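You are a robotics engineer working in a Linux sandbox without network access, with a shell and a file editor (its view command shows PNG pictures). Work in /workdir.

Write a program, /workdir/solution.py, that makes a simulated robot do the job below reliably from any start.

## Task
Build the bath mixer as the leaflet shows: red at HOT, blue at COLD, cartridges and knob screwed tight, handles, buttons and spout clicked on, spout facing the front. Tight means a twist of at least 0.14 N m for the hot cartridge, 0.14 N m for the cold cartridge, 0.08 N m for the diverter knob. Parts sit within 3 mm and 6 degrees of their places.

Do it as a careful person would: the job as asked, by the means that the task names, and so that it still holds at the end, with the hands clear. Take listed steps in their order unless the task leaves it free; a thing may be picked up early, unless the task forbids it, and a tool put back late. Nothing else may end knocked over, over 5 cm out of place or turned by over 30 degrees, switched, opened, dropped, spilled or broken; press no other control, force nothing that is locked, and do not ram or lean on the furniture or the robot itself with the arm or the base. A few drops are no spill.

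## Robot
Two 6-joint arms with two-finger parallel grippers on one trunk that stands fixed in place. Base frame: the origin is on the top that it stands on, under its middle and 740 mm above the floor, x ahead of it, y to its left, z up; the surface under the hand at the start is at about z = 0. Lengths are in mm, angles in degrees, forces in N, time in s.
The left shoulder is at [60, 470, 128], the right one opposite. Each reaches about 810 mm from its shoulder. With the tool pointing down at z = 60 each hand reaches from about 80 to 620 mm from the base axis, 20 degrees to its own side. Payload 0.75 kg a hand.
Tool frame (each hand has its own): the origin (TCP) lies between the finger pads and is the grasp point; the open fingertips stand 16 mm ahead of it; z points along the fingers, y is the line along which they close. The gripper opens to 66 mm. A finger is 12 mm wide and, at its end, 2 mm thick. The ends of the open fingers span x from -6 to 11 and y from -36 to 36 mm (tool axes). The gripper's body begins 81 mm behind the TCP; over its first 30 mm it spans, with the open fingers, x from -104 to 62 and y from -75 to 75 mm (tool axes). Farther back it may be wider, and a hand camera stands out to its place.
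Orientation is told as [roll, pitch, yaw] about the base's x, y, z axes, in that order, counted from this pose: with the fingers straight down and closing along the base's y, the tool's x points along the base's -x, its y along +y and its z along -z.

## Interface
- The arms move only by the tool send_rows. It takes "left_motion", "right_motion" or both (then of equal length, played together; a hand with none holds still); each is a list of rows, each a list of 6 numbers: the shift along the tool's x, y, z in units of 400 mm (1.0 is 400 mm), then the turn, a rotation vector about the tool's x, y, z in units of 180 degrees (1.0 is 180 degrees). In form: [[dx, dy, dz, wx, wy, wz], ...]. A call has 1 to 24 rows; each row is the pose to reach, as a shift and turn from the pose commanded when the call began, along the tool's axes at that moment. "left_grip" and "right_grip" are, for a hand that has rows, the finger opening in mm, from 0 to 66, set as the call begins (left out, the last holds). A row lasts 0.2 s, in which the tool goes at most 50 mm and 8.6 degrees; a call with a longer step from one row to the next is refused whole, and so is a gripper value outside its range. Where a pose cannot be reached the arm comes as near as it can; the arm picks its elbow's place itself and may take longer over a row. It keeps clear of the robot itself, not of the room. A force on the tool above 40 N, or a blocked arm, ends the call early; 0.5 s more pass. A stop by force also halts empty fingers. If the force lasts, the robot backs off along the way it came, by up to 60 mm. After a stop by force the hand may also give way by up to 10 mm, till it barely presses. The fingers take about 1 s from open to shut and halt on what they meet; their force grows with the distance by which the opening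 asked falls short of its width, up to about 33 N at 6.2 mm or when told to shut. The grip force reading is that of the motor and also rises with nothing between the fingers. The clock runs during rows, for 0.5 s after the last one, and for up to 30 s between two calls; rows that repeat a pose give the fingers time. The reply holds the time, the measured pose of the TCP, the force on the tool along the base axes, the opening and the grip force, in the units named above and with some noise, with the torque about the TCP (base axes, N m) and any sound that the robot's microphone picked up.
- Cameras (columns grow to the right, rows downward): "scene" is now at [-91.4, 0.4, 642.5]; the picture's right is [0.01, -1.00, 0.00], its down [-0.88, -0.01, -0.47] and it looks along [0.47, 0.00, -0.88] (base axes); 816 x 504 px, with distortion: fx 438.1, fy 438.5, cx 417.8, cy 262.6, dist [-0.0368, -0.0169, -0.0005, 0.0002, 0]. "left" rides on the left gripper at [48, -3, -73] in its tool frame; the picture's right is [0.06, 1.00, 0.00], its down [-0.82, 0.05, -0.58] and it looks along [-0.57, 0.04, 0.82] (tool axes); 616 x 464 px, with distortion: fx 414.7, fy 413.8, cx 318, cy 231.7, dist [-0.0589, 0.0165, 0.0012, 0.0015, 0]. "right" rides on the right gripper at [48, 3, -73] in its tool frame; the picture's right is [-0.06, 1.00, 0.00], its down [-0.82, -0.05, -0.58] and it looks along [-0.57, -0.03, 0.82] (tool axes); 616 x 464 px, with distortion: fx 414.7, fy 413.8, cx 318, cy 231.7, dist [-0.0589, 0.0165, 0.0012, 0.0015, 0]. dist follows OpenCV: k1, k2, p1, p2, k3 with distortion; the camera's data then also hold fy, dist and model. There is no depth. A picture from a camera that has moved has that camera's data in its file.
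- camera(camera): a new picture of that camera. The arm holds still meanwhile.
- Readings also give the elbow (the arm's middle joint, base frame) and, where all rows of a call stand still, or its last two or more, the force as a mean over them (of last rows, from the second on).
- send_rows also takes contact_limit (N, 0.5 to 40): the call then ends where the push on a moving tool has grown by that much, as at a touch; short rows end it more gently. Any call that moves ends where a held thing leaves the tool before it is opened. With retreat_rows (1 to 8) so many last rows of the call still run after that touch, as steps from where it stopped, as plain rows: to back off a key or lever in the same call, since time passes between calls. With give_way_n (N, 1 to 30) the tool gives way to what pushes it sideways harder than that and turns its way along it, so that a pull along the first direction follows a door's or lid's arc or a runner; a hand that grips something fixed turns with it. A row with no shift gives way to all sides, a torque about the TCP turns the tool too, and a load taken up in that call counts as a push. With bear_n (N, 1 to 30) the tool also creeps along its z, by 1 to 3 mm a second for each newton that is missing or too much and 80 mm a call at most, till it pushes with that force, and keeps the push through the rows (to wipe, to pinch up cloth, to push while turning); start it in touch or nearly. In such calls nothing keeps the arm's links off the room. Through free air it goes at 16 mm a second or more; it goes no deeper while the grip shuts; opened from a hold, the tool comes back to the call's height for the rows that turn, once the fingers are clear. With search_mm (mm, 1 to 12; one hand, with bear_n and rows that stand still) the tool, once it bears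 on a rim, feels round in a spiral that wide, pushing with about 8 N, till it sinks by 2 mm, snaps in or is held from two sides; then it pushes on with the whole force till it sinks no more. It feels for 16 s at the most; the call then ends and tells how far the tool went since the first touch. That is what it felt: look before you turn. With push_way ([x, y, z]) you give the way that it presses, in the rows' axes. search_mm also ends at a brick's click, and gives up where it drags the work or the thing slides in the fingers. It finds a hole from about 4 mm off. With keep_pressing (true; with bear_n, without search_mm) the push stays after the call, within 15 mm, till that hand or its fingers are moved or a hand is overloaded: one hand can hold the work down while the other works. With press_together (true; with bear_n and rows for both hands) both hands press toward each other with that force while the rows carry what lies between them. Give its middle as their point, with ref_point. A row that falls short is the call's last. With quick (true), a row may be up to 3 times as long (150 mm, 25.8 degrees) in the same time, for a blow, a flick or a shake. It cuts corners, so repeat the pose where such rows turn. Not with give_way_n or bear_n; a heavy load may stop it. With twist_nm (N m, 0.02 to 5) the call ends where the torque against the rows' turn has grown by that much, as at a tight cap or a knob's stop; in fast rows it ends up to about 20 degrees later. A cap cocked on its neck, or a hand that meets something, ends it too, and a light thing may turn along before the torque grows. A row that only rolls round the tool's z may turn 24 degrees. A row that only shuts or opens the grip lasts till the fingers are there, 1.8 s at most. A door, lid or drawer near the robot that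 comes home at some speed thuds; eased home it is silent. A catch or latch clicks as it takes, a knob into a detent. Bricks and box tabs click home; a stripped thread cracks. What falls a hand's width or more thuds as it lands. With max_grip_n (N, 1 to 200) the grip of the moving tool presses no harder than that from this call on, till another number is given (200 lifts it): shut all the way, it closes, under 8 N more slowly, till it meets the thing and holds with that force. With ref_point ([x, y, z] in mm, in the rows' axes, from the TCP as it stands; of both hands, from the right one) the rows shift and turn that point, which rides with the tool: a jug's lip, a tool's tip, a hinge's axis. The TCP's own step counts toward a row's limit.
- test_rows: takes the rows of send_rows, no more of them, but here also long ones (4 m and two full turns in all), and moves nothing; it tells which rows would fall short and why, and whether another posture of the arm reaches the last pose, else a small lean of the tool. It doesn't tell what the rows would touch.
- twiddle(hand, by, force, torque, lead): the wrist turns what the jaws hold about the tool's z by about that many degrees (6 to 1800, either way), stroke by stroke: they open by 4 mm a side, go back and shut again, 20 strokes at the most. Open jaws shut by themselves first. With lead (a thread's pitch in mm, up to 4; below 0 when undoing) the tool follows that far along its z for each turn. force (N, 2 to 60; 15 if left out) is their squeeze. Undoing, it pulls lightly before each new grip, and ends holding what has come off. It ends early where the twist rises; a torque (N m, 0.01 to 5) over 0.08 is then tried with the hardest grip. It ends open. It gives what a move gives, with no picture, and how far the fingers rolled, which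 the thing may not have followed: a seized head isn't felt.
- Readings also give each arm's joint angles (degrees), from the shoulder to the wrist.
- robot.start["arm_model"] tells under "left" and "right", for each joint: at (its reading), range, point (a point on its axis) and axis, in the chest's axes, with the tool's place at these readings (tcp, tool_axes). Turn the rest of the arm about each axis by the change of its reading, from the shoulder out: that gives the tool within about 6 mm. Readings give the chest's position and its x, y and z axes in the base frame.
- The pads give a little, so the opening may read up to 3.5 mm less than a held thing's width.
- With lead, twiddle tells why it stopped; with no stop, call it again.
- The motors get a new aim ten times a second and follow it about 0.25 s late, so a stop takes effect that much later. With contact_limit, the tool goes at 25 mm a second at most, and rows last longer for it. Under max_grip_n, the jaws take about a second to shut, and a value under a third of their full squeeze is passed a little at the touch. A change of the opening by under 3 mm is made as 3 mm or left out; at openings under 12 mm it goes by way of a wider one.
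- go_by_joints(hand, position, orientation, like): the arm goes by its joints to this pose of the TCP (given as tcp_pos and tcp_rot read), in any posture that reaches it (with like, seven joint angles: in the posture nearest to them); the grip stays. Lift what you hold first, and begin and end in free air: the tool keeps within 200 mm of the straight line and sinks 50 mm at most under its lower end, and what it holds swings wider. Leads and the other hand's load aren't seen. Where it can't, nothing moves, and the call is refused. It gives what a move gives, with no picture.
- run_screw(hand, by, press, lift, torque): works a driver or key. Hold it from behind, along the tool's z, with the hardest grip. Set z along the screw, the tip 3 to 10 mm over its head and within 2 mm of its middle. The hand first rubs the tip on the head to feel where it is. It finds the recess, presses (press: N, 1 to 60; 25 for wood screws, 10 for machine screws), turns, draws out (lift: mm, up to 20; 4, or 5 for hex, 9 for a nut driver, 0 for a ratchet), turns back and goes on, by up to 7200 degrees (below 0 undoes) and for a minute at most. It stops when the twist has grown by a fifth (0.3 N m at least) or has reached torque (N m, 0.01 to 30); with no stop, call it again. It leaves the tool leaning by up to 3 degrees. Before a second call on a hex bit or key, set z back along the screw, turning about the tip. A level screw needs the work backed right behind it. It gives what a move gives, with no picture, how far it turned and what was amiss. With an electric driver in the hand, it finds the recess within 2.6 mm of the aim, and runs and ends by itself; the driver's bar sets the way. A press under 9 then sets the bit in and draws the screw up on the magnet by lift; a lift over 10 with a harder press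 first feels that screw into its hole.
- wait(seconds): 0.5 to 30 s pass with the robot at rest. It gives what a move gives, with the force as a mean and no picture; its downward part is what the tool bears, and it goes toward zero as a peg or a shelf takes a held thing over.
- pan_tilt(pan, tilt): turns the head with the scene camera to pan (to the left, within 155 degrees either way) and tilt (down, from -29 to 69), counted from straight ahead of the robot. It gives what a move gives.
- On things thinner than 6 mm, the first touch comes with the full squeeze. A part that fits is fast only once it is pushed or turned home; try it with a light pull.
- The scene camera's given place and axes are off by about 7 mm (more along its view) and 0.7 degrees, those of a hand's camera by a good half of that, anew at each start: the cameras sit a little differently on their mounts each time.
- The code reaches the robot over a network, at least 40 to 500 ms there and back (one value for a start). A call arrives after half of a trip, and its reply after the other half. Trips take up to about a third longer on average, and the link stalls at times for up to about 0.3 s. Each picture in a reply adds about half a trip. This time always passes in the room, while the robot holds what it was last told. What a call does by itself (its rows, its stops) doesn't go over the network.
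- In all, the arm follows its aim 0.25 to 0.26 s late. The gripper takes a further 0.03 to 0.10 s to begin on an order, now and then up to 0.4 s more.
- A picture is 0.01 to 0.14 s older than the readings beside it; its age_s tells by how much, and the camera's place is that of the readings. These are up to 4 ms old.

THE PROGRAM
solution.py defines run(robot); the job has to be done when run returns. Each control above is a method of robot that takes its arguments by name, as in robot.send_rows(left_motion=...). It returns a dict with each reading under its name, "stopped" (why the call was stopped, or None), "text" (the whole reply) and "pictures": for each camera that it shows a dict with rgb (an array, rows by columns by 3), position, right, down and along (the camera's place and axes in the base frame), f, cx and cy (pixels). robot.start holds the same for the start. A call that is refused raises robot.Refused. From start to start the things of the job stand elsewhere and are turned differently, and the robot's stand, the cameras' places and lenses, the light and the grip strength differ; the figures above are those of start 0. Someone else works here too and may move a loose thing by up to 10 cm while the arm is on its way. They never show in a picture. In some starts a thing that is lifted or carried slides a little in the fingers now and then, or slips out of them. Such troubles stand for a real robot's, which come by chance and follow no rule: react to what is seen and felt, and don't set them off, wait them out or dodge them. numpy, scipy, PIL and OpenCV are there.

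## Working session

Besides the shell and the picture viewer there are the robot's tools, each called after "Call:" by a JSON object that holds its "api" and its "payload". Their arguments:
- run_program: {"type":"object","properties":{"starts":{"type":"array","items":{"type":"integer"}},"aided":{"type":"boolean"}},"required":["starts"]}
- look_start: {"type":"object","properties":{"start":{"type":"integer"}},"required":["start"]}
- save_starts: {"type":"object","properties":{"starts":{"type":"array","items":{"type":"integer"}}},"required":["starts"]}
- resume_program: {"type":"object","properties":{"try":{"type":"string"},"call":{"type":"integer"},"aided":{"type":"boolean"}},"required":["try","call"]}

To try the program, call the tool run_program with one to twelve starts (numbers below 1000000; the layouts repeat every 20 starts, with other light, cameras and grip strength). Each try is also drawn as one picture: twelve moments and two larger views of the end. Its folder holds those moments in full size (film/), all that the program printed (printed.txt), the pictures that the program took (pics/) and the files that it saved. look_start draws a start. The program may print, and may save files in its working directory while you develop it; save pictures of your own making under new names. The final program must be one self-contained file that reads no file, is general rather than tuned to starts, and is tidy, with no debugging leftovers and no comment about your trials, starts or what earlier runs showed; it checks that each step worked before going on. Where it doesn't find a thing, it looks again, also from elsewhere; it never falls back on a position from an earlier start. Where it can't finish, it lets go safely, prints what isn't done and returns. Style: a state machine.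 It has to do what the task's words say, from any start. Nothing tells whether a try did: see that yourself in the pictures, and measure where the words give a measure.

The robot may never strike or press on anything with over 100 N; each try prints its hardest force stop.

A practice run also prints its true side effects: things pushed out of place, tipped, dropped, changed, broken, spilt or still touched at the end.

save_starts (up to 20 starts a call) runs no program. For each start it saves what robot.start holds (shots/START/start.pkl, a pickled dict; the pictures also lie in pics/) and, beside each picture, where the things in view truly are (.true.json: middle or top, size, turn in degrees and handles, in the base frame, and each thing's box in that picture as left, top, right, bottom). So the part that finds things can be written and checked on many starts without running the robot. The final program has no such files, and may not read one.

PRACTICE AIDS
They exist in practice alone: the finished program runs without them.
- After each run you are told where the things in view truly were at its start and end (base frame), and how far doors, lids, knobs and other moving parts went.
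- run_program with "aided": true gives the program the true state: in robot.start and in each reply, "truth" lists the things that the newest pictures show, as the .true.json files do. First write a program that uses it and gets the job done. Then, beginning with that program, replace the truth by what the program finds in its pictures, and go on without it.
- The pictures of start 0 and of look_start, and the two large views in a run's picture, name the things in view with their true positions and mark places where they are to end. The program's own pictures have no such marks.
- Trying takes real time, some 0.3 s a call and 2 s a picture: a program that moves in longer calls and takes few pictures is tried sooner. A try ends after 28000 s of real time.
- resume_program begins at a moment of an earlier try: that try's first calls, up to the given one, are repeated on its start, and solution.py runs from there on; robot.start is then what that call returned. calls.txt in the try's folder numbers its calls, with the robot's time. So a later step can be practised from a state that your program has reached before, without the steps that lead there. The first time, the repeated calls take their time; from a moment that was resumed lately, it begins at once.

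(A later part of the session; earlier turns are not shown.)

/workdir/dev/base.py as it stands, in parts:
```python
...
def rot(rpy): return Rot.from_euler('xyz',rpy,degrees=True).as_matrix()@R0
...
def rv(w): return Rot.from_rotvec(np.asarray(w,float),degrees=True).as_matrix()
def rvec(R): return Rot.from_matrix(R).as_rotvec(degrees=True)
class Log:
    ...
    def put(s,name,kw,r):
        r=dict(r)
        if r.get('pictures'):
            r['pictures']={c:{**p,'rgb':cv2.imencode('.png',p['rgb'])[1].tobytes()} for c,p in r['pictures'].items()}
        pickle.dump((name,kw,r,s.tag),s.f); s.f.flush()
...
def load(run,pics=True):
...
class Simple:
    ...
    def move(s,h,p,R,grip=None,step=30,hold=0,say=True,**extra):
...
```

```bash
cd /workdir; cat >> dev/base.py <<'E'
class Kin:
    """PoE kinematics from arm_model; q has 6 entries (dummy joint dropped), degrees"""
    IDX=[0,1,3,4,5,6]
    def __init__(s,start,h):
        m=start['arm_model'][h]; c=np.array(start['chest position']); s.c=c=np.array([0,0,128.])
        s.at=np.array(m['at'])[s.IDX]; s.pt=np.array(m['point'])[s.IDX]+c
        s.ax=np.array(m['axis'])[s.IDX]; s.ax/=np.linalg.norm(s.ax,axis=1)[:,None]
        s.rng=np.array(m['range'])[s.IDX]
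        s.p=np.array(m['tcp'])+c; s.R=Rot.from_matrix(np.array(m['tool_axes']).T).as_matrix()
    def fk(s,q,jac=False):
        R=np.eye(3); t=np.zeros(3); A=[];P=[]
        for a,p,d in zip(s.ax,s.pt,q-s.at):
            A.append(R@a); P.append(R@p+t)
            Q=rv(a*d); t=t+R@(p-Q@p); R=R@Q
        p=R@s.p+t
        if jac:
            A=np.array(A);P=np.array(P)
            return p,R@s.R,np.vstack([np.cross(A,p-P).T*np.pi/180,A.T]),P
        return p,R@s.R
    def ik(s,p,R,q):
        q=np.array(q,float)
        for _ in range(30):
            a,B,J,_=s.fk(q,True); e=np.r_[p-a,rvec(R@B.T)]
            if np.abs(e).max()<1e-4: break
            q+=np.clip(np.linalg.solve(J.T@J+1e-4*np.eye(6),J.T@e),-15,15)
        return q
def qof(r,h): return np.array(r[h+'_joint angles'])[Kin.IDX]
def pose_of(r,h): return np.array(r[h+'_tcp_pos']),rot(r[h+'_tcp_rot'])
np.set_printoptions(suppress=True,linewidth=200,precision=2)
E
cat > dev/a1.py <<'E'
from base import *
L=load('/workdir/runs/004_start3'); st=L[0][2]; h='right'; K=Kin(st,h)
print(st['right_tcp_pos'],st['right_tcp_rot'])
for i,(n,kw,r,tag) in enumerate(L):
    if n!='send_rows' or tag['h']!=h: continue
    q=qof(r,h); p,R=pose_of(r,h); pf,Rf,J,_=K.fk(q,True)
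    q2=K.ik(p,R,q); qc=K.ik(tag['p'],tag['R'],q)
    W=np.r_[np.array(r[h+'_wrist_force'])/1000*180/np.pi,r[h+'_moment']]
    if i<24 or 39<i<76 or i>94: print(i,q[:5],'fkerr',(pf-p).round(1),'qc-q',(qc-q2),'tau',J.T@W)
E
cd dev; python3 a1.py
```

```text
[395.1, -470.0, 202.5] [-0.1, 0.9, 0.3]
2 [ 42.1  -5.2 101.5  -0.2  84.6] fkerr [-0.1 -0.2 -0.4] qc-q [ 0.4  -0.88  0.94  0.19 -0.9   0.79] tau [-0.22  0.71  3.11 -0.25  1.37  0.01]
6 [ 42.2  -5.1 101.2  -0.2  84.7] fkerr [-0.1 -0.3  0.4] qc-q [ 0.3  -0.71  0.79  0.19 -0.93  0.58] tau [-0.19  0.81  3.44 -0.18  1.47 -0.03]
7 [ 42.2  -4.8 100.9  -0.2  84.8] fkerr [ 0.1 -0.4 -0.4] qc-q [ 0.26 -0.53  0.72  0.19 -1.03  0.55] tau [ 0.12  1.    3.59 -0.02  1.48 -0.04]
8 [ 42.3  -4.6 100.8  -0.2  84.8] fkerr [ 0.1 -0.4 -0.3] qc-q [ 0.16 -0.3   0.33  0.19 -0.87  0.44] tau [-0.06  0.64  2.74 -0.09  1.19  0.01]
9 [ 42.3  -4.3 100.4  -0.2  84.8] fkerr [ 0.2 -0.5  0. ] qc-q [ 0.14 -0.29  0.33  0.19 -0.87  0.43] tau [-0.21  0.49  3.   -0.23  1.44 -0.05]
10 [ 42.3  -4.3 100.4  -0.2  84.8] fkerr [ 0.2 -0.5  0. ] qc-q [ 0.14  0.08 -0.09  0.19 -0.83  0.43] tau [-0.35  0.66  3.22 -0.27  1.5  -0.03]
11 [42.4 -3.5 99.4 -0.2 84.9] fkerr [0.3 0.  0. ] qc-q [ 0.1   0.03  0.06  0.19 -0.93  0.38] tau [ 0.15  0.9   3.46  0.08  1.48 -0.01]
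12 [42.4 -3.5 99.4 -0.2 84.9] fkerr [0.4 0.  0. ] qc-q [ 0.09 -0.33  0.46  0.18 -0.98  0.37] tau [ 0.04 -0.14  0.18 -0.09  0.14 -0.08]
13 [42.4 -3.5 99.8 -0.2 84.9] fkerr [-0.1 -0.2 -0.5] qc-q [ 0.11 -0.7   0.6   0.2  -1.02  0.4 ] tau [-0.14 -0.17 -2.95 -0.13 -1.74 -0.02]
14 [ 42.4  -3.7 100.1  -0.2  84.9] fkerr [ 0.2  0.2 -0. ] qc-q [ 0.11 -0.83  0.56  0.21 -0.99  0.4 ] tau [-0.02  0.02 -3.09 -0.13 -1.93 -0.05]
15 [ 42.4  -4.  100.5  -0.2  84.9] fkerr [ 0.3 -0.4 -0.1] qc-q [ 0.07 -0.94  0.63  0.14 -1.04  0.36] tau [-0.33 -0.19 -3.4  -0.26 -1.95 -0.04]
16 [ 42.5  -4.4 100.9  -0.2  84.9] fkerr [-0.1 -0.1  0.3] qc-q [ 0.01 -0.99  0.65  0.21 -1.06  0.3 ] tau [-0.35 -0.23 -3.22 -0.31 -1.67 -0.03]
17 [ 42.5  -4.7 101.3  -0.2  84.8] fkerr [ 0.4 -0.1 -0.2] qc-q [-0.   -0.94  0.63  0.14 -1.02  0.29] tau [ 0.02 -0.18 -3.46 -0.02 -1.91  0.03]
18 [ 42.5  -5.1 101.6  -0.2  84.8] fkerr [-0.1 -0.3  0.2] qc-q [-0.01 -1.02  0.79  0.2  -1.03  0.28] tau [ 0.2   0.08 -3.13  0.05 -1.86 -0.04]
19 [ 42.5  -5.5 102.   -0.2  84.8] fkerr [ 0.4  0.1 -0.1] qc-q [-0.02 -0.87  0.71  0.2  -1.1   0.26] tau [-0.04 -0.19 -3.35 -0.12 -1.85 -0.03]
20 [ 42.5  -5.8 102.5  -0.2  84.7] fkerr [ 0.1 -0.1 -0.4] qc-q [ 0.03 -0.99  0.72  0.14 -1.07  0.32] tau [-0.04 -0.04 -3.3  -0.11 -1.84 -0.02]
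21 [ 42.5  -6.6 103.2  -0.2  84.7] fkerr [ 0.2  0.  -0.2] qc-q [-0.   -0.93  0.78  0.2  -1.11  0.28] tau [ 0.2  -0.34 -3.31  0.07 -1.74  0.02]
22 [ 42.5  -6.  102.4  -0.2  84.7] fkerr [0.  0.  0.1] qc-q [ 0.02 -0.1  -0.03  0.2  -0.99  0.3 ] tau [0.09 0.62 3.03 0.   1.8  0.02]
23 [ 42.6  -6.  102.4  -0.2  84.7] fkerr [ 0.1 -0.2  0.1] qc-q [ 0.23 -0.11 -0.02  0.2  -0.99  0.52] tau [-0.31  0.25  1.93 -0.3   1.45 -0.04]
40 [ 42.4  -6.  102.1  -0.2  84.8] fkerr [ 0.2 -0.3  0.1] qc-q [ 0.05 -0.19 -0.01  0.19 -0.78  0.34] tau [-0.39  0.91  3.   -0.3   1.1  -0.02]
41 [ 42.4  -6.  102.   -0.2  85.1] fkerr [ 0.2 -0.1  0.1] qc-q [ 0.09 -0.17 -0.32  0.2  -0.63  0.38] tau [-0.12  1.09  2.71 -0.14  0.83 -0.04]
42 [ 42.4  -6.  101.6  -0.2  85.6] fkerr [ 0.2 -0.   0.5] qc-q [ 0.09 -0.24 -0.31  0.21 -0.72  0.38] tau [ 0.08  1.09  2.13  0.02  0.4  -0.03]
43 [ 42.4  -6.  101.3  -0.2  86. ] fkerr [ 0.2 -0.5  0.1] qc-q [ 0.03 -0.24 -0.3   0.2  -0.72  0.32] tau [-0.1   1.45  2.43 -0.11  0.41  0.  ]
44 [ 42.4  -6.  101.   -0.2  86.3] fkerr [ 0.2 -0.2  0.3] qc-q [ 0.06 -0.24 -0.44  0.21 -0.59  0.35] tau [-0.31  1.17  2.5  -0.28  0.64 -0.04]
45 [ 42.4  -5.9 100.2  -0.2  87. ] fkerr [ 0.1 -0.1 -0.2] qc-q [ 0.08 -0.39 -0.25  0.21 -0.62  0.37] tau [-0.02  0.96  2.22 -0.1   0.59 -0.03]
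46 [ 42.4  -6.  100.2  -0.2  87. ] fkerr [ 0.  -0.2  0.4] qc-q [ 0.08 -0.36  0.1   0.21 -1.    0.37] tau [-0.28  0.44  0.32 -0.27  0.12 -0.03]
47 [ 42.4  -6.  100.2  -0.2  86.6] fkerr [ 0.2 -0.2  0.5] qc-q [ 0.08 -0.3   0.4   0.18 -0.94  0.37] tau [-0.16 -0.43 -1.61 -0.12 -0.53  0.02]
48 [ 42.4  -6.  100.5  -0.2  86.3] fkerr [ 0.1 -0.4  0.1] qc-q [ 0.08 -0.21  0.45  0.18 -0.94  0.36] tau [-0.23 -0.76 -2.21 -0.18 -0.72 -0.03]
49 [ 42.4  -6.  100.9  -0.2  85.8] fkerr [ 0.  -0.4 -0.2] qc-q [ 0.07 -0.26  0.54  0.18 -0.99  0.36] tau [ 0.1  -0.96 -2.17  0.   -0.53  0.04]
50 [ 42.4  -6.  101.3  -0.2  85.5] fkerr [ 0.  -0.5 -0.1] qc-q [ 0.06 -0.16  0.41  0.18 -0.94  0.35] tau [-0.25 -0.89 -2.27 -0.23 -0.67  0.01]
51 [ 42.4  -6.  101.5  -0.2  85. ] fkerr [ 0.2 -0.3  0.1] qc-q [ 0.08 -0.18  0.57  0.17 -0.96  0.36] tau [ 0.13 -1.39 -1.74  0.01  0.01 -0.01]
52 [ 42.4  -6.  101.9  -0.2  84.7] fkerr [-0.1 -0.5  0.2] qc-q [ 0.08 -0.15  0.51  0.17 -0.92  0.36] tau [ 0.1  -1.04 -1.85 -0.01 -0.26 -0.01]
53 [ 42.4  -6.  102.3  -0.2  84.4] fkerr [-0.1 -0.5 -0.1] qc-q [ 0.08 -0.13  0.52  0.18 -1.09  0.36] tau [ 0.03 -1.12 -2.07 -0.12 -0.37 -0.04]
54 [ 42.4  -6.  102.5  -0.2  84. ] fkerr [ 0.3 -0.   0.3] qc-q [ 0.1  -0.01  0.51  0.17 -1.06  0.38] tau [-0.26 -1.08 -1.62 -0.22 -0.09 -0.  ]
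55 [ 42.4  -6.  103.3  -0.2  83.1] fkerr [ 0.1 -0.4 -0.2] qc-q [ 0.07  0.04  0.51  0.16 -0.97  0.35] tau [-0.07 -1.17 -1.51 -0.1   0.01 -0.  ]
56 [ 42.5  -6.  102.7  -0.2  84.3] fkerr [-0.1  0.   0.2] qc-q [ 0.03 -0.09 -0.35  0.19 -0.54  0.32] tau [-0.06  0.92  2.92 -0.11  1.06  0.  ]
57 [ 59.7  43.8  27.9  -0.2 109.1] fkerr [ 0.  -0.1  0.3] qc-q [-0.14 -0.79  0.98  0.25 -0.98  0.34] tau [0.34 1.95 3.77 0.04 3.72 0.  ]
61 [ 59.7  45.7  24.5  -0.2 110.8] fkerr [0.  0.2 0.3] qc-q [-0.1  -1.43  2.01  0.18 -1.64  0.37] tau [0.36 2.05 3.56 0.09 3.61 0.  ]
62 [ 59.7  47.1  21.9  -0.2 112. ] fkerr [ 0.2  0.1 -0.1] qc-q [-0.11 -1.5   2.15  0.18 -1.72  0.36] tau [-0.3   1.59  2.91 -0.17  3.17  0.  ]
63 [ 59.7  48.5  19.2  -0.1 113.3] fkerr [-0.3  0.3  0.2] qc-q [-0.09 -0.93  0.99  0.18 -1.13  0.28] tau [-0.31  1.42  2.39 -0.09  2.68  0.01]
64 [ 59.7  50.3  15.7  -0.1 115. ] fkerr [-0.   0.3 -0.1] qc-q [-0.1   1.54 -3.87  0.13  1.35  0.26] tau [-0.41 -0.05  0.75 -0.13  1.35  0.  ]
65 [ 59.7  50.3  16.1  -0.1 114.8] fkerr [-0.3  0.1 -0.2] qc-q [-0.09 -0.99  0.99  0.14 -1.22  0.17] tau [-0.04 -0.76 -0.68 -0.03 -0.47 -0.  ]
66 [ 59.7  50.3  16.1  -0.1 114.8] fkerr [-0.3  0.1 -0.2] qc-q [-0.09  0.44 -2.87  0.14  1.21  0.17] tau [-0.01 -1.14 -0.97 -0.02 -0.65 -0.01]
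67 [ 59.7  48.8  21.4  -0.2 112.2] fkerr [-0.2  0.   0. ] qc-q [-0.1  -4.12  0.42  0.23 -3.44  0.39] tau [-0.22 -0.66 -2.94 -0.11 -4.02 -0.  ]
68 [ 59.7  46.4  26.2  -0.2 109.9] fkerr [-0.2 -0.2 -0.2] qc-q [-0.09  2.71 -8.71  0.19  3.52  0.39] tau [-0.1  -1.83 -4.33 -0.08 -4.75  0.03]
69 [ 59.7  45.2  28.2  -0.2 108.9] fkerr [0.2 0.1 0.1] qc-q [ -0.13   6.29 -15.73   0.23   7.12   0.36] tau [ 0.46 -1.7  -4.66  0.08 -5.1   0.02]
70 [ 59.7  44.7  29.3  -0.2 108.4] fkerr [-0.  -0.  -0.4] qc-q [-0.12  2.96 -9.15  0.23  3.87  0.37] tau [ 0.23 -2.04 -4.86 -0.02 -5.02  0.01]
71 [ 59.7  43.8  30.9  -0.2 107.7] fkerr [-0.1  0.1  0.6] qc-q [-0.09  1.91 -7.2   0.18  2.83  0.28] tau [ 0.25 -1.93 -5.07  0.03 -5.22  0.03]
72 [ 59.7  42.3  33.7  -0.2 106.3] fkerr [0.1 0.1 0.2] qc-q [-0.12  2.02 -7.27  0.22  2.94  0.26] tau [ 0.32 -2.1  -5.35  0.05 -5.2   0.03]
73 [ 59.7  42.   34.2  -0.2 106.2] fkerr [-0.  -0.2 -0.1] qc-q [-0.12  1.04 -5.3   0.22  1.94  0.25] tau [ 0.25 -2.32 -5.39  0.02 -5.04 -0.  ]
74 [ 59.7  40.9  36.3  -0.2 105.1] fkerr [-0.   0.5 -0.1] qc-q [-0.09  1.13 -5.53  0.22  2.08  0.29] tau [ 0.22 -2.04 -5.53  0.01 -5.23  0.03]
75 [ 59.7  40.1  37.5  -0.2 104.7] fkerr [-0.1  0.2  0.5] qc-q [-0.09  0.84 -4.83  0.22  1.68  0.28] tau [ 0.13 -1.45 -5.2  -0.07 -5.1   0.04]
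95 [ 59.7  40.4  35.9  -0.2 105.4] fkerr [ 0.2  0.1 -0. ] qc-q [-0.13  3.05 -8.19  0.22  3.41  0.33] tau [ 0.18  1.27  0.99 -0.    0.22 -0.04]
96 [ 59.7  40.6  34.3  -0.2 106.4] fkerr [ 0.2 -0.1 -0.3] qc-q [-0.12  3.24 -7.68  0.19  3.15  0.34] tau [-0.15  2.52  4.03 -0.13  3.2   0.02]
97 [ 59.7  40.7  33.1  -0.2 107.3] fkerr [-0.  -0.3 -0. ] qc-q [-0.12  3.59 -7.79  0.18  3.14  0.34] tau [-0.45  2.66  4.65 -0.21  3.95  0.  ]
98 [ 59.7  40.9  32.2  -0.2 107.9] fkerr [ 0.1 -0.2  0.6] qc-q [-0.12  3.98 -8.54  0.18  3.5   0.34] tau [0.44 2.72 4.81 0.12 4.2  0.01]
99 [ 59.7  41.3  31.1  -0.2 108.6] fkerr [ 0.1 -0.1  0.4] qc-q [-0.14  4.39 -9.36  0.27  3.96  0.34] tau [ 0.07  2.46  4.41 -0.02  3.95  0.03]
100 [ 59.7  41.8  29.4  -0.2 109.9] fkerr [ 0.  -0.4 -0.1] qc-q [ -0.12   5.91 -12.35   0.18   5.38   0.34] tau [ 0.05  2.8   4.57 -0.05  4.04  0.02]
101 [ 59.7  42.   29.3  -0.2 109.9] fkerr [-0.  -0.2 -0.5] qc-q [-0.11  4.62 -9.59  0.18  3.91  0.36] tau [0.27 0.82 2.26 0.05 2.52 0.01]
102 [ 59.7  41.7  30.5  -0.2 109. ] fkerr [ 0.  -0.2  0.4] qc-q [-0.13  4.01 -8.81  0.23  3.65  0.34] tau [-0.05 -1.19 -1.51 -0.09 -1.06  0.02]
103 [ 59.7  41.6  31.4  -0.2 108.2] fkerr [ 0.2 -0.1  0.3] qc-q [-0.13  3.24 -7.62  0.19  3.09  0.34] tau [-0.05 -1.76 -2.69 -0.09 -2.16  0.02]
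104 [ 59.7  41.5  32.7  -0.2 107.5] fkerr [0.1 0.  0.1] qc-q [-0.11  3.02 -7.85  0.17  3.18  0.35] tau [ 0.41 -2.18 -3.92  0.09 -3.38  0.04]
105 [ 59.7  41.4  33.6  -0.2 106.9] fkerr [-0.  -0.3  0.1] qc-q [-0.12  2.38 -6.95  0.19  2.69  0.35] tau [-0.15 -2.13 -4.36 -0.13 -3.92  0.03]
106 [ 59.7  41.4  34.   -0.2 106.4] fkerr [ 0.2 -0.1 -0.2] qc-q [-0.15  2.09 -6.33  0.22  2.51  0.32] tau [-0.23 -2.05 -4.24 -0.13 -3.8  -0.01]
107 [ 59.7  41.3  35.4  -0.2 105.7] fkerr [ 0.  -0.1 -0.7] qc-q [-0.11  1.86 -6.61  0.17  2.52  0.35] tau [-0.05 -2.   -5.2  -0.11 -4.91  0.  ]
108 [ 59.7  41.2  35.8  -0.2 105.2] fkerr [ 0.  -0.2  0.2] qc-q [-0.14  1.42 -5.78  0.26  2.18  0.34] tau [ 0.33 -2.05 -5.03  0.06 -4.66  0.01]
109 [ 59.7  41.1  36.7  -0.2 104.5] fkerr [ 0.1 -0.1  0.2] qc-q [-0.13  1.21 -5.7   0.22  2.18  0.24] tau [-0.15 -2.14 -5.49 -0.11 -5.06  0.03]
110 [ 59.7  40.8  37.9  -0.2 103.7] fkerr [ 0.2 -0.2 -0.1] qc-q [-0.14  0.99 -5.09  0.21  1.78  0.23] tau [-0.02 -1.92 -5.34 -0.04 -4.96  0.06]
111 [ 59.7  41.1  35.   -0.2 105.8] fkerr [ 0.2 -0.  -0.2] qc-q [-0.13  1.98 -6.17  0.19  2.32  0.34] tau [ 0.07  2.75  3.04 -0.04  1.77  0.01]
```

```bash
cd /workdir; cat > solution.py <<'E'
import sys; sys.path.insert(0,'/workdir/dev')
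from base import *
SH={'left':np.array([60,470.]),'right':np.array([60,-470.])}
def run(robot):
    s=Simple(robot)
    T={}
    for t in robot.start['truth']: T.setdefault(t['name'],t)
    def look(h,P,pitch,d,dyaw=0,name=''):
        P=np.array(P,float); u=P[:2]-SH[h]; yaw=np.degrees(np.arctan2(u[1],u[0]))+dyaw
        R=rot([0,pitch,yaw]); p=P-R@(np.array([-.55,0,.835])*(d-87)) if pitch else P+[0,0,d-87]
        c=s.cmd[h][0]
        if np.linalg.norm(c[:2]-p[:2])>90:
            s.move(h,[c[0],c[1],170],s.cmd[h][1],say=False); s.move(h,[p[0],p[1],170],R,say=False)
        s.move(h,p,R,hold=2,say=False)
        s.r.tag=dict(name=name,pitch=pitch,d=d)
        s.r.camera(camera=h)
    h='left'
    s.move('right',[250,-400,250],[0,0,0])
    for g in (66,50,35,20,8,0,66):
        s.move(h,[250,400,200],[0,0,0],grip=g,hold=7); s.r.tag=dict(name='fingers',g=g); s.r.camera(camera=h)
    for n in ('valve seat','valve shroud','hot cross handle','hot cartridge','cold cartridge','hot index button'):
        c=T[n]['centre'] if n!='valve shroud' else [234,350,14]
        top=[c[0],c[1],T[n]['foot_top_z'][1]]
        look(h,top,0,130,name=n); look(h,top,0,100,name=n); look(h,top,0,130,name=n); look(h,c,-35,135,name=n)
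    s.move(h,[s.cmd[h][0][0],s.cmd[h][0][1],200],s.cmd[h][1]); s.move(h,[250,400,250],[0,0,0])
    h='right'
    for n in ('spout collar','diverter knob'):
        c=T[n]['centre']; top=[c[0],c[1],T[n]['foot_top_z'][1]]
        look(h,top,0,130,name=n); look(h,top,0,100,name=n); look(h,top,0,130,name=n)
        if n=='spout collar': look(h,c,-35,135,name=n)
    c=T['bath spout']['centre']
    look(h,[c[0],c[1],118],0,160,name='spout')
    look(h,[c[0],c[1],70],-35,200,name='spout')
    look(h,[c[0],c[1],70],-35,200,dyaw=40,name='spout')
    for P in ([320,-90,75],[320,0,75]):
        for d in (230,150,115): look(h,P,0,d,name='body')
        for dy in (-60,30): look(h,P,0,130,dyaw=dy,name='body')
        look(h,P,-35,170,name='body'); look(h,P,-35,170,dyaw=-50,name='body')
E
```

```text
(no output)
```

Call:
{"api": "run_program", "payload": {"starts": [3], "aided": true}}

```text
start 3: the program ran to its end; ended at 146 s after 133 calls; force stops 0; side effects: none; picture: runs/005_start3/film.png
truly, at the start (base frame, mm): valve seat middle [279.0, 541.0, 6.0], turned -140.0 degrees; valve shroud middle [563.0, 231.0, 14.0], turned -9.0 degrees; valve seat middle [139.0, -9.0, 6.0], turned 147.0 degrees; valve shroud middle [234.0, 350.0, 14.0], turned 127.0 degrees; spout collar middle [185.0, -162.0, 6.0], turned 178.0 degrees; hot cartridge middle [397.0, 417.0, 35.0], turned -91.0 degrees; hot cross handle middle [303.0, 245.0, 14.0], turned -79.0 degrees; hot index button middle [395.0, 312.0, 20.0], turned -91.0 degrees; cold cartridge middle [396.0, 362.0, 35.0], turned -91.0 degrees; cold cross handle middle [104.0, 180.0, 14.0], turned -84.0 degrees; cold index button middle [394.0, 267.0, 20.0], turned -91.0 degrees; bath spout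 middle [331.0, -281.0, 62.0], turned -79.0 degrees; diverter knob middle [85.0, -318.0, 15.0], turned 81.0 degrees; spout block middle [333.0, -280.0, 36.0], turned -79.0 degrees; cartridge block middle [395.0, 342.0, 9.0], turned -91.0 degrees; mixer leaflet middle [545.0, -91.0, 133.0], turned -84.0 degrees
truly, at the end (base frame, mm): valve seat middle [279.0, 541.0, 6.0], turned -140.0 degrees; valve shroud middle [563.0, 231.0, 14.0], turned -9.0 degrees; valve seat middle [139.0, -9.0, 6.0], turned 147.0 degrees; valve shroud middle [234.0, 350.0, 14.0], turned 127.0 degrees; spout collar middle [185.0, -162.0, 6.0], turned 178.0 degrees; hot cartridge middle [356.0, 423.0, 39.0], turned -88.0 degrees; hot cross handle middle [303.0, 245.0, 14.0], turned -79.0 degrees; hot index button middle [373.0, 321.0, 20.0], turned -83.0 degrees; cold cartridge middle [368.0, 371.0, 35.0], turned -90.0 degrees; cold cross handle middle [104.0, 180.0, 14.0], turned -84.0 degrees; cold index button middle [377.0, 276.0, 20.0], turned -83.0 degrees; bath spout middle [331.0, -281.0, 62.0], turned -79.0 degrees; diverter knob middle [85.0, -318.0, 15.0], turned 81.0 degrees; bath mixer body middle [320.0, 0.0, 42.0], turned -90.0 degrees; cartridge block middle [370.0, 351.0, 9.0], turned -85.0 degrees; spout block middle [333.0, -280.0, 36.0], turned -79.0 degrees
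r [ 250 -400  250] err [1.8 0.1 3.4] [-0.3  0.2  0.3] F [5.7, 2.0, 4.0] [0.04, -0.33, 0.02]  1.8
l [250 400 200] err [2.9 1.4 0.9] [0.2 0.6 0.1] F [6.5, -2.1, 4.2] [0.04, 0.24, -0.03]  4.6
l [250 400 200] err [2.8 1.2 0.9] [0.2 0.7 0.1] F [4.1, -0.8, 3.4] [0.18, 0.17, -0.01]  7.1
l [250 400 200] err [2.6 0.7 0.9] [0.3 0.6 0.1] F [1.9, 0.3, 1.9] [-0.12, -0.01, -0.02]  9.6
l [250 400 200] err [2.5 0.7 0.8] [0.3 0.7 0.1] F [5.6, -2.2, 4.2] [0.15, 0.14, 0.0]  12.1
l [250 400 200] err [2.4 0.7 0.7] [0.2 0.7 0.1] F [4.3, -2.9, 4.0] [0.15, 0.11, 0.04]  14.6
l [250 400 200] err [2.1 1.4 0.2] [0.3 0.5 0.1] F [-1.0, 1.0, -1.7] [-0.19, -0.27, -0.01]  17.0
l [250 400 200] err [2.  1.  0.2] [0.4 0.4 0.1] F [-1.0, 1.9, -0.8] [-0.2, -0.19, -0.04]  20.1
l [354.6 331.  200. ] err [ 43.9  15.2 -13.1] [-2.8 12.4 -0.1] F [0.1, -0.6, -6.3] [-0.14, -0.2, 0.06]  76.5
l [250 400 250] err [55.9 16.7 10. ] [-3.5 11.4 -0.2] F [-6.1, -0.1, -6.0] [-0.13, -0.24, 0.0]  78.4
```

```bash
cd /workdir/dev; cat > mont.py <<'E'
from base import *
import sys
def pics(run):
    out=[]
    for i,(n,kw,r,tag) in enumerate(load(run)):
        if n=='camera':
            out.append((i,r['pictures'][kw['camera']],tag,kw['camera']))
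    return out
def montage(ims,labels,cols,fn,scale=1):
    o=[]
    for im,l in zip(ims,labels):
        im=cv2.resize(im,None,fx=scale,fy=scale,interpolation=cv2.INTER_AREA if scale<1 else cv2.INTER_CUBIC) if scale!=1 else im.copy()
        cv2.putText(im,str(l),(4,16),0,0.5,(255,255,0),1); o.append(im)
    H=max(i.shape[0] for i in o);W=max(i.shape[1] for i in o)
    o=[np.pad(i,((0,H-i.shape[0]),(0,W-i.shape[1]),(0,0))) for i in o]
    while len(o)%cols: o.append(0*o[0])
    cv2.imwrite(fn,np.vstack([np.hstack(o[k:k+cols]) for k in range(0,len(o),cols)])[...,::-1])
if __name__=='__main__':
    P=pics(sys.argv[1]); a,b=int(sys.argv[2]),int(sys.argv[3]); P=P[a:b]
    montage([p[1]['rgb'] for p in P],[f"{a+k}/{p[0]} {(p[2] or {}).get('name','')}" for k,p in enumerate(P)],int(sys.argv[4]),'/workdir/pics/a.png',float(sys.argv[5]))
E
python3 mont.py ../runs/005_start3 0 60 8 0.38
```

```text
(no output)
```

View /workdir/pics/a.png

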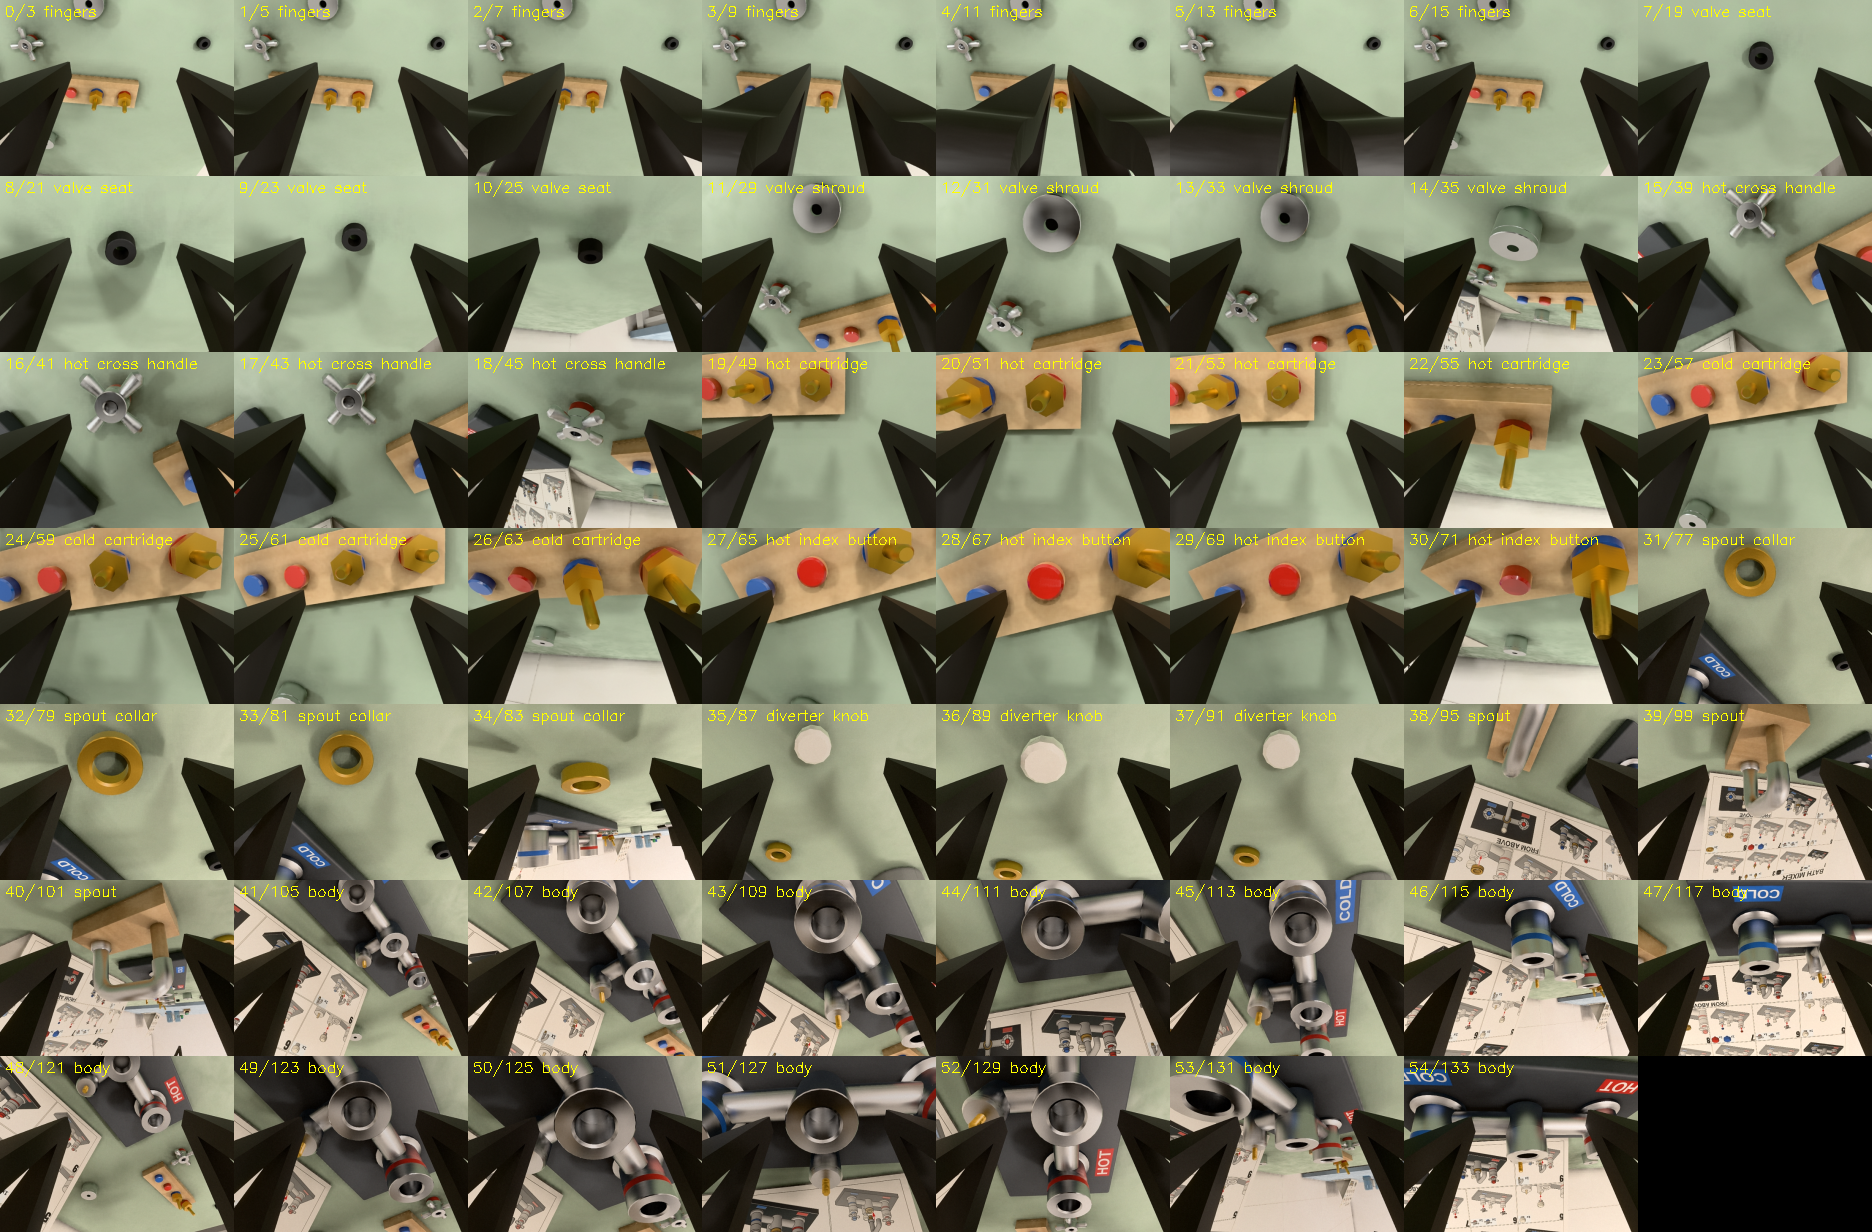

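```bash
cd /workdir/dev; cat > sel.py <<'E'
from mont import *
P=pics(sys.argv[1]); ks=[int(k) for k in sys.argv[2].split(',')]
crop=[int(v) for v in sys.argv[5].split(',')] if len(sys.argv)>5 else [0,0,2000,2000]
g=float(sys.argv[6]) if len(sys.argv)>6 else 1
montage([((P[k][1]['rgb'][crop[1]:crop[3],crop[0]:crop[2]]/255.)**g*255).astype(np.uint8) for k in ks],[f"{k}/{P[k][0]} {(P[k][2] or {}).get('name','')}" for k in ks],int(sys.argv[3]),'/workdir/pics/a.png',float(sys.argv[4]))
E
python3 sel.py ../runs/005_start3 8,10,12,14,16,18,20,22,28,30,32,34,36,40,39 5 1.3 170,20,450,380 0.8; cp ../pics/a.png ../pics/b.png;  python3 sel.py ../runs/005_start3 3,5,43,47,51,54 3 1 0,0,616,464 0.7
```

```text
(no output)
```

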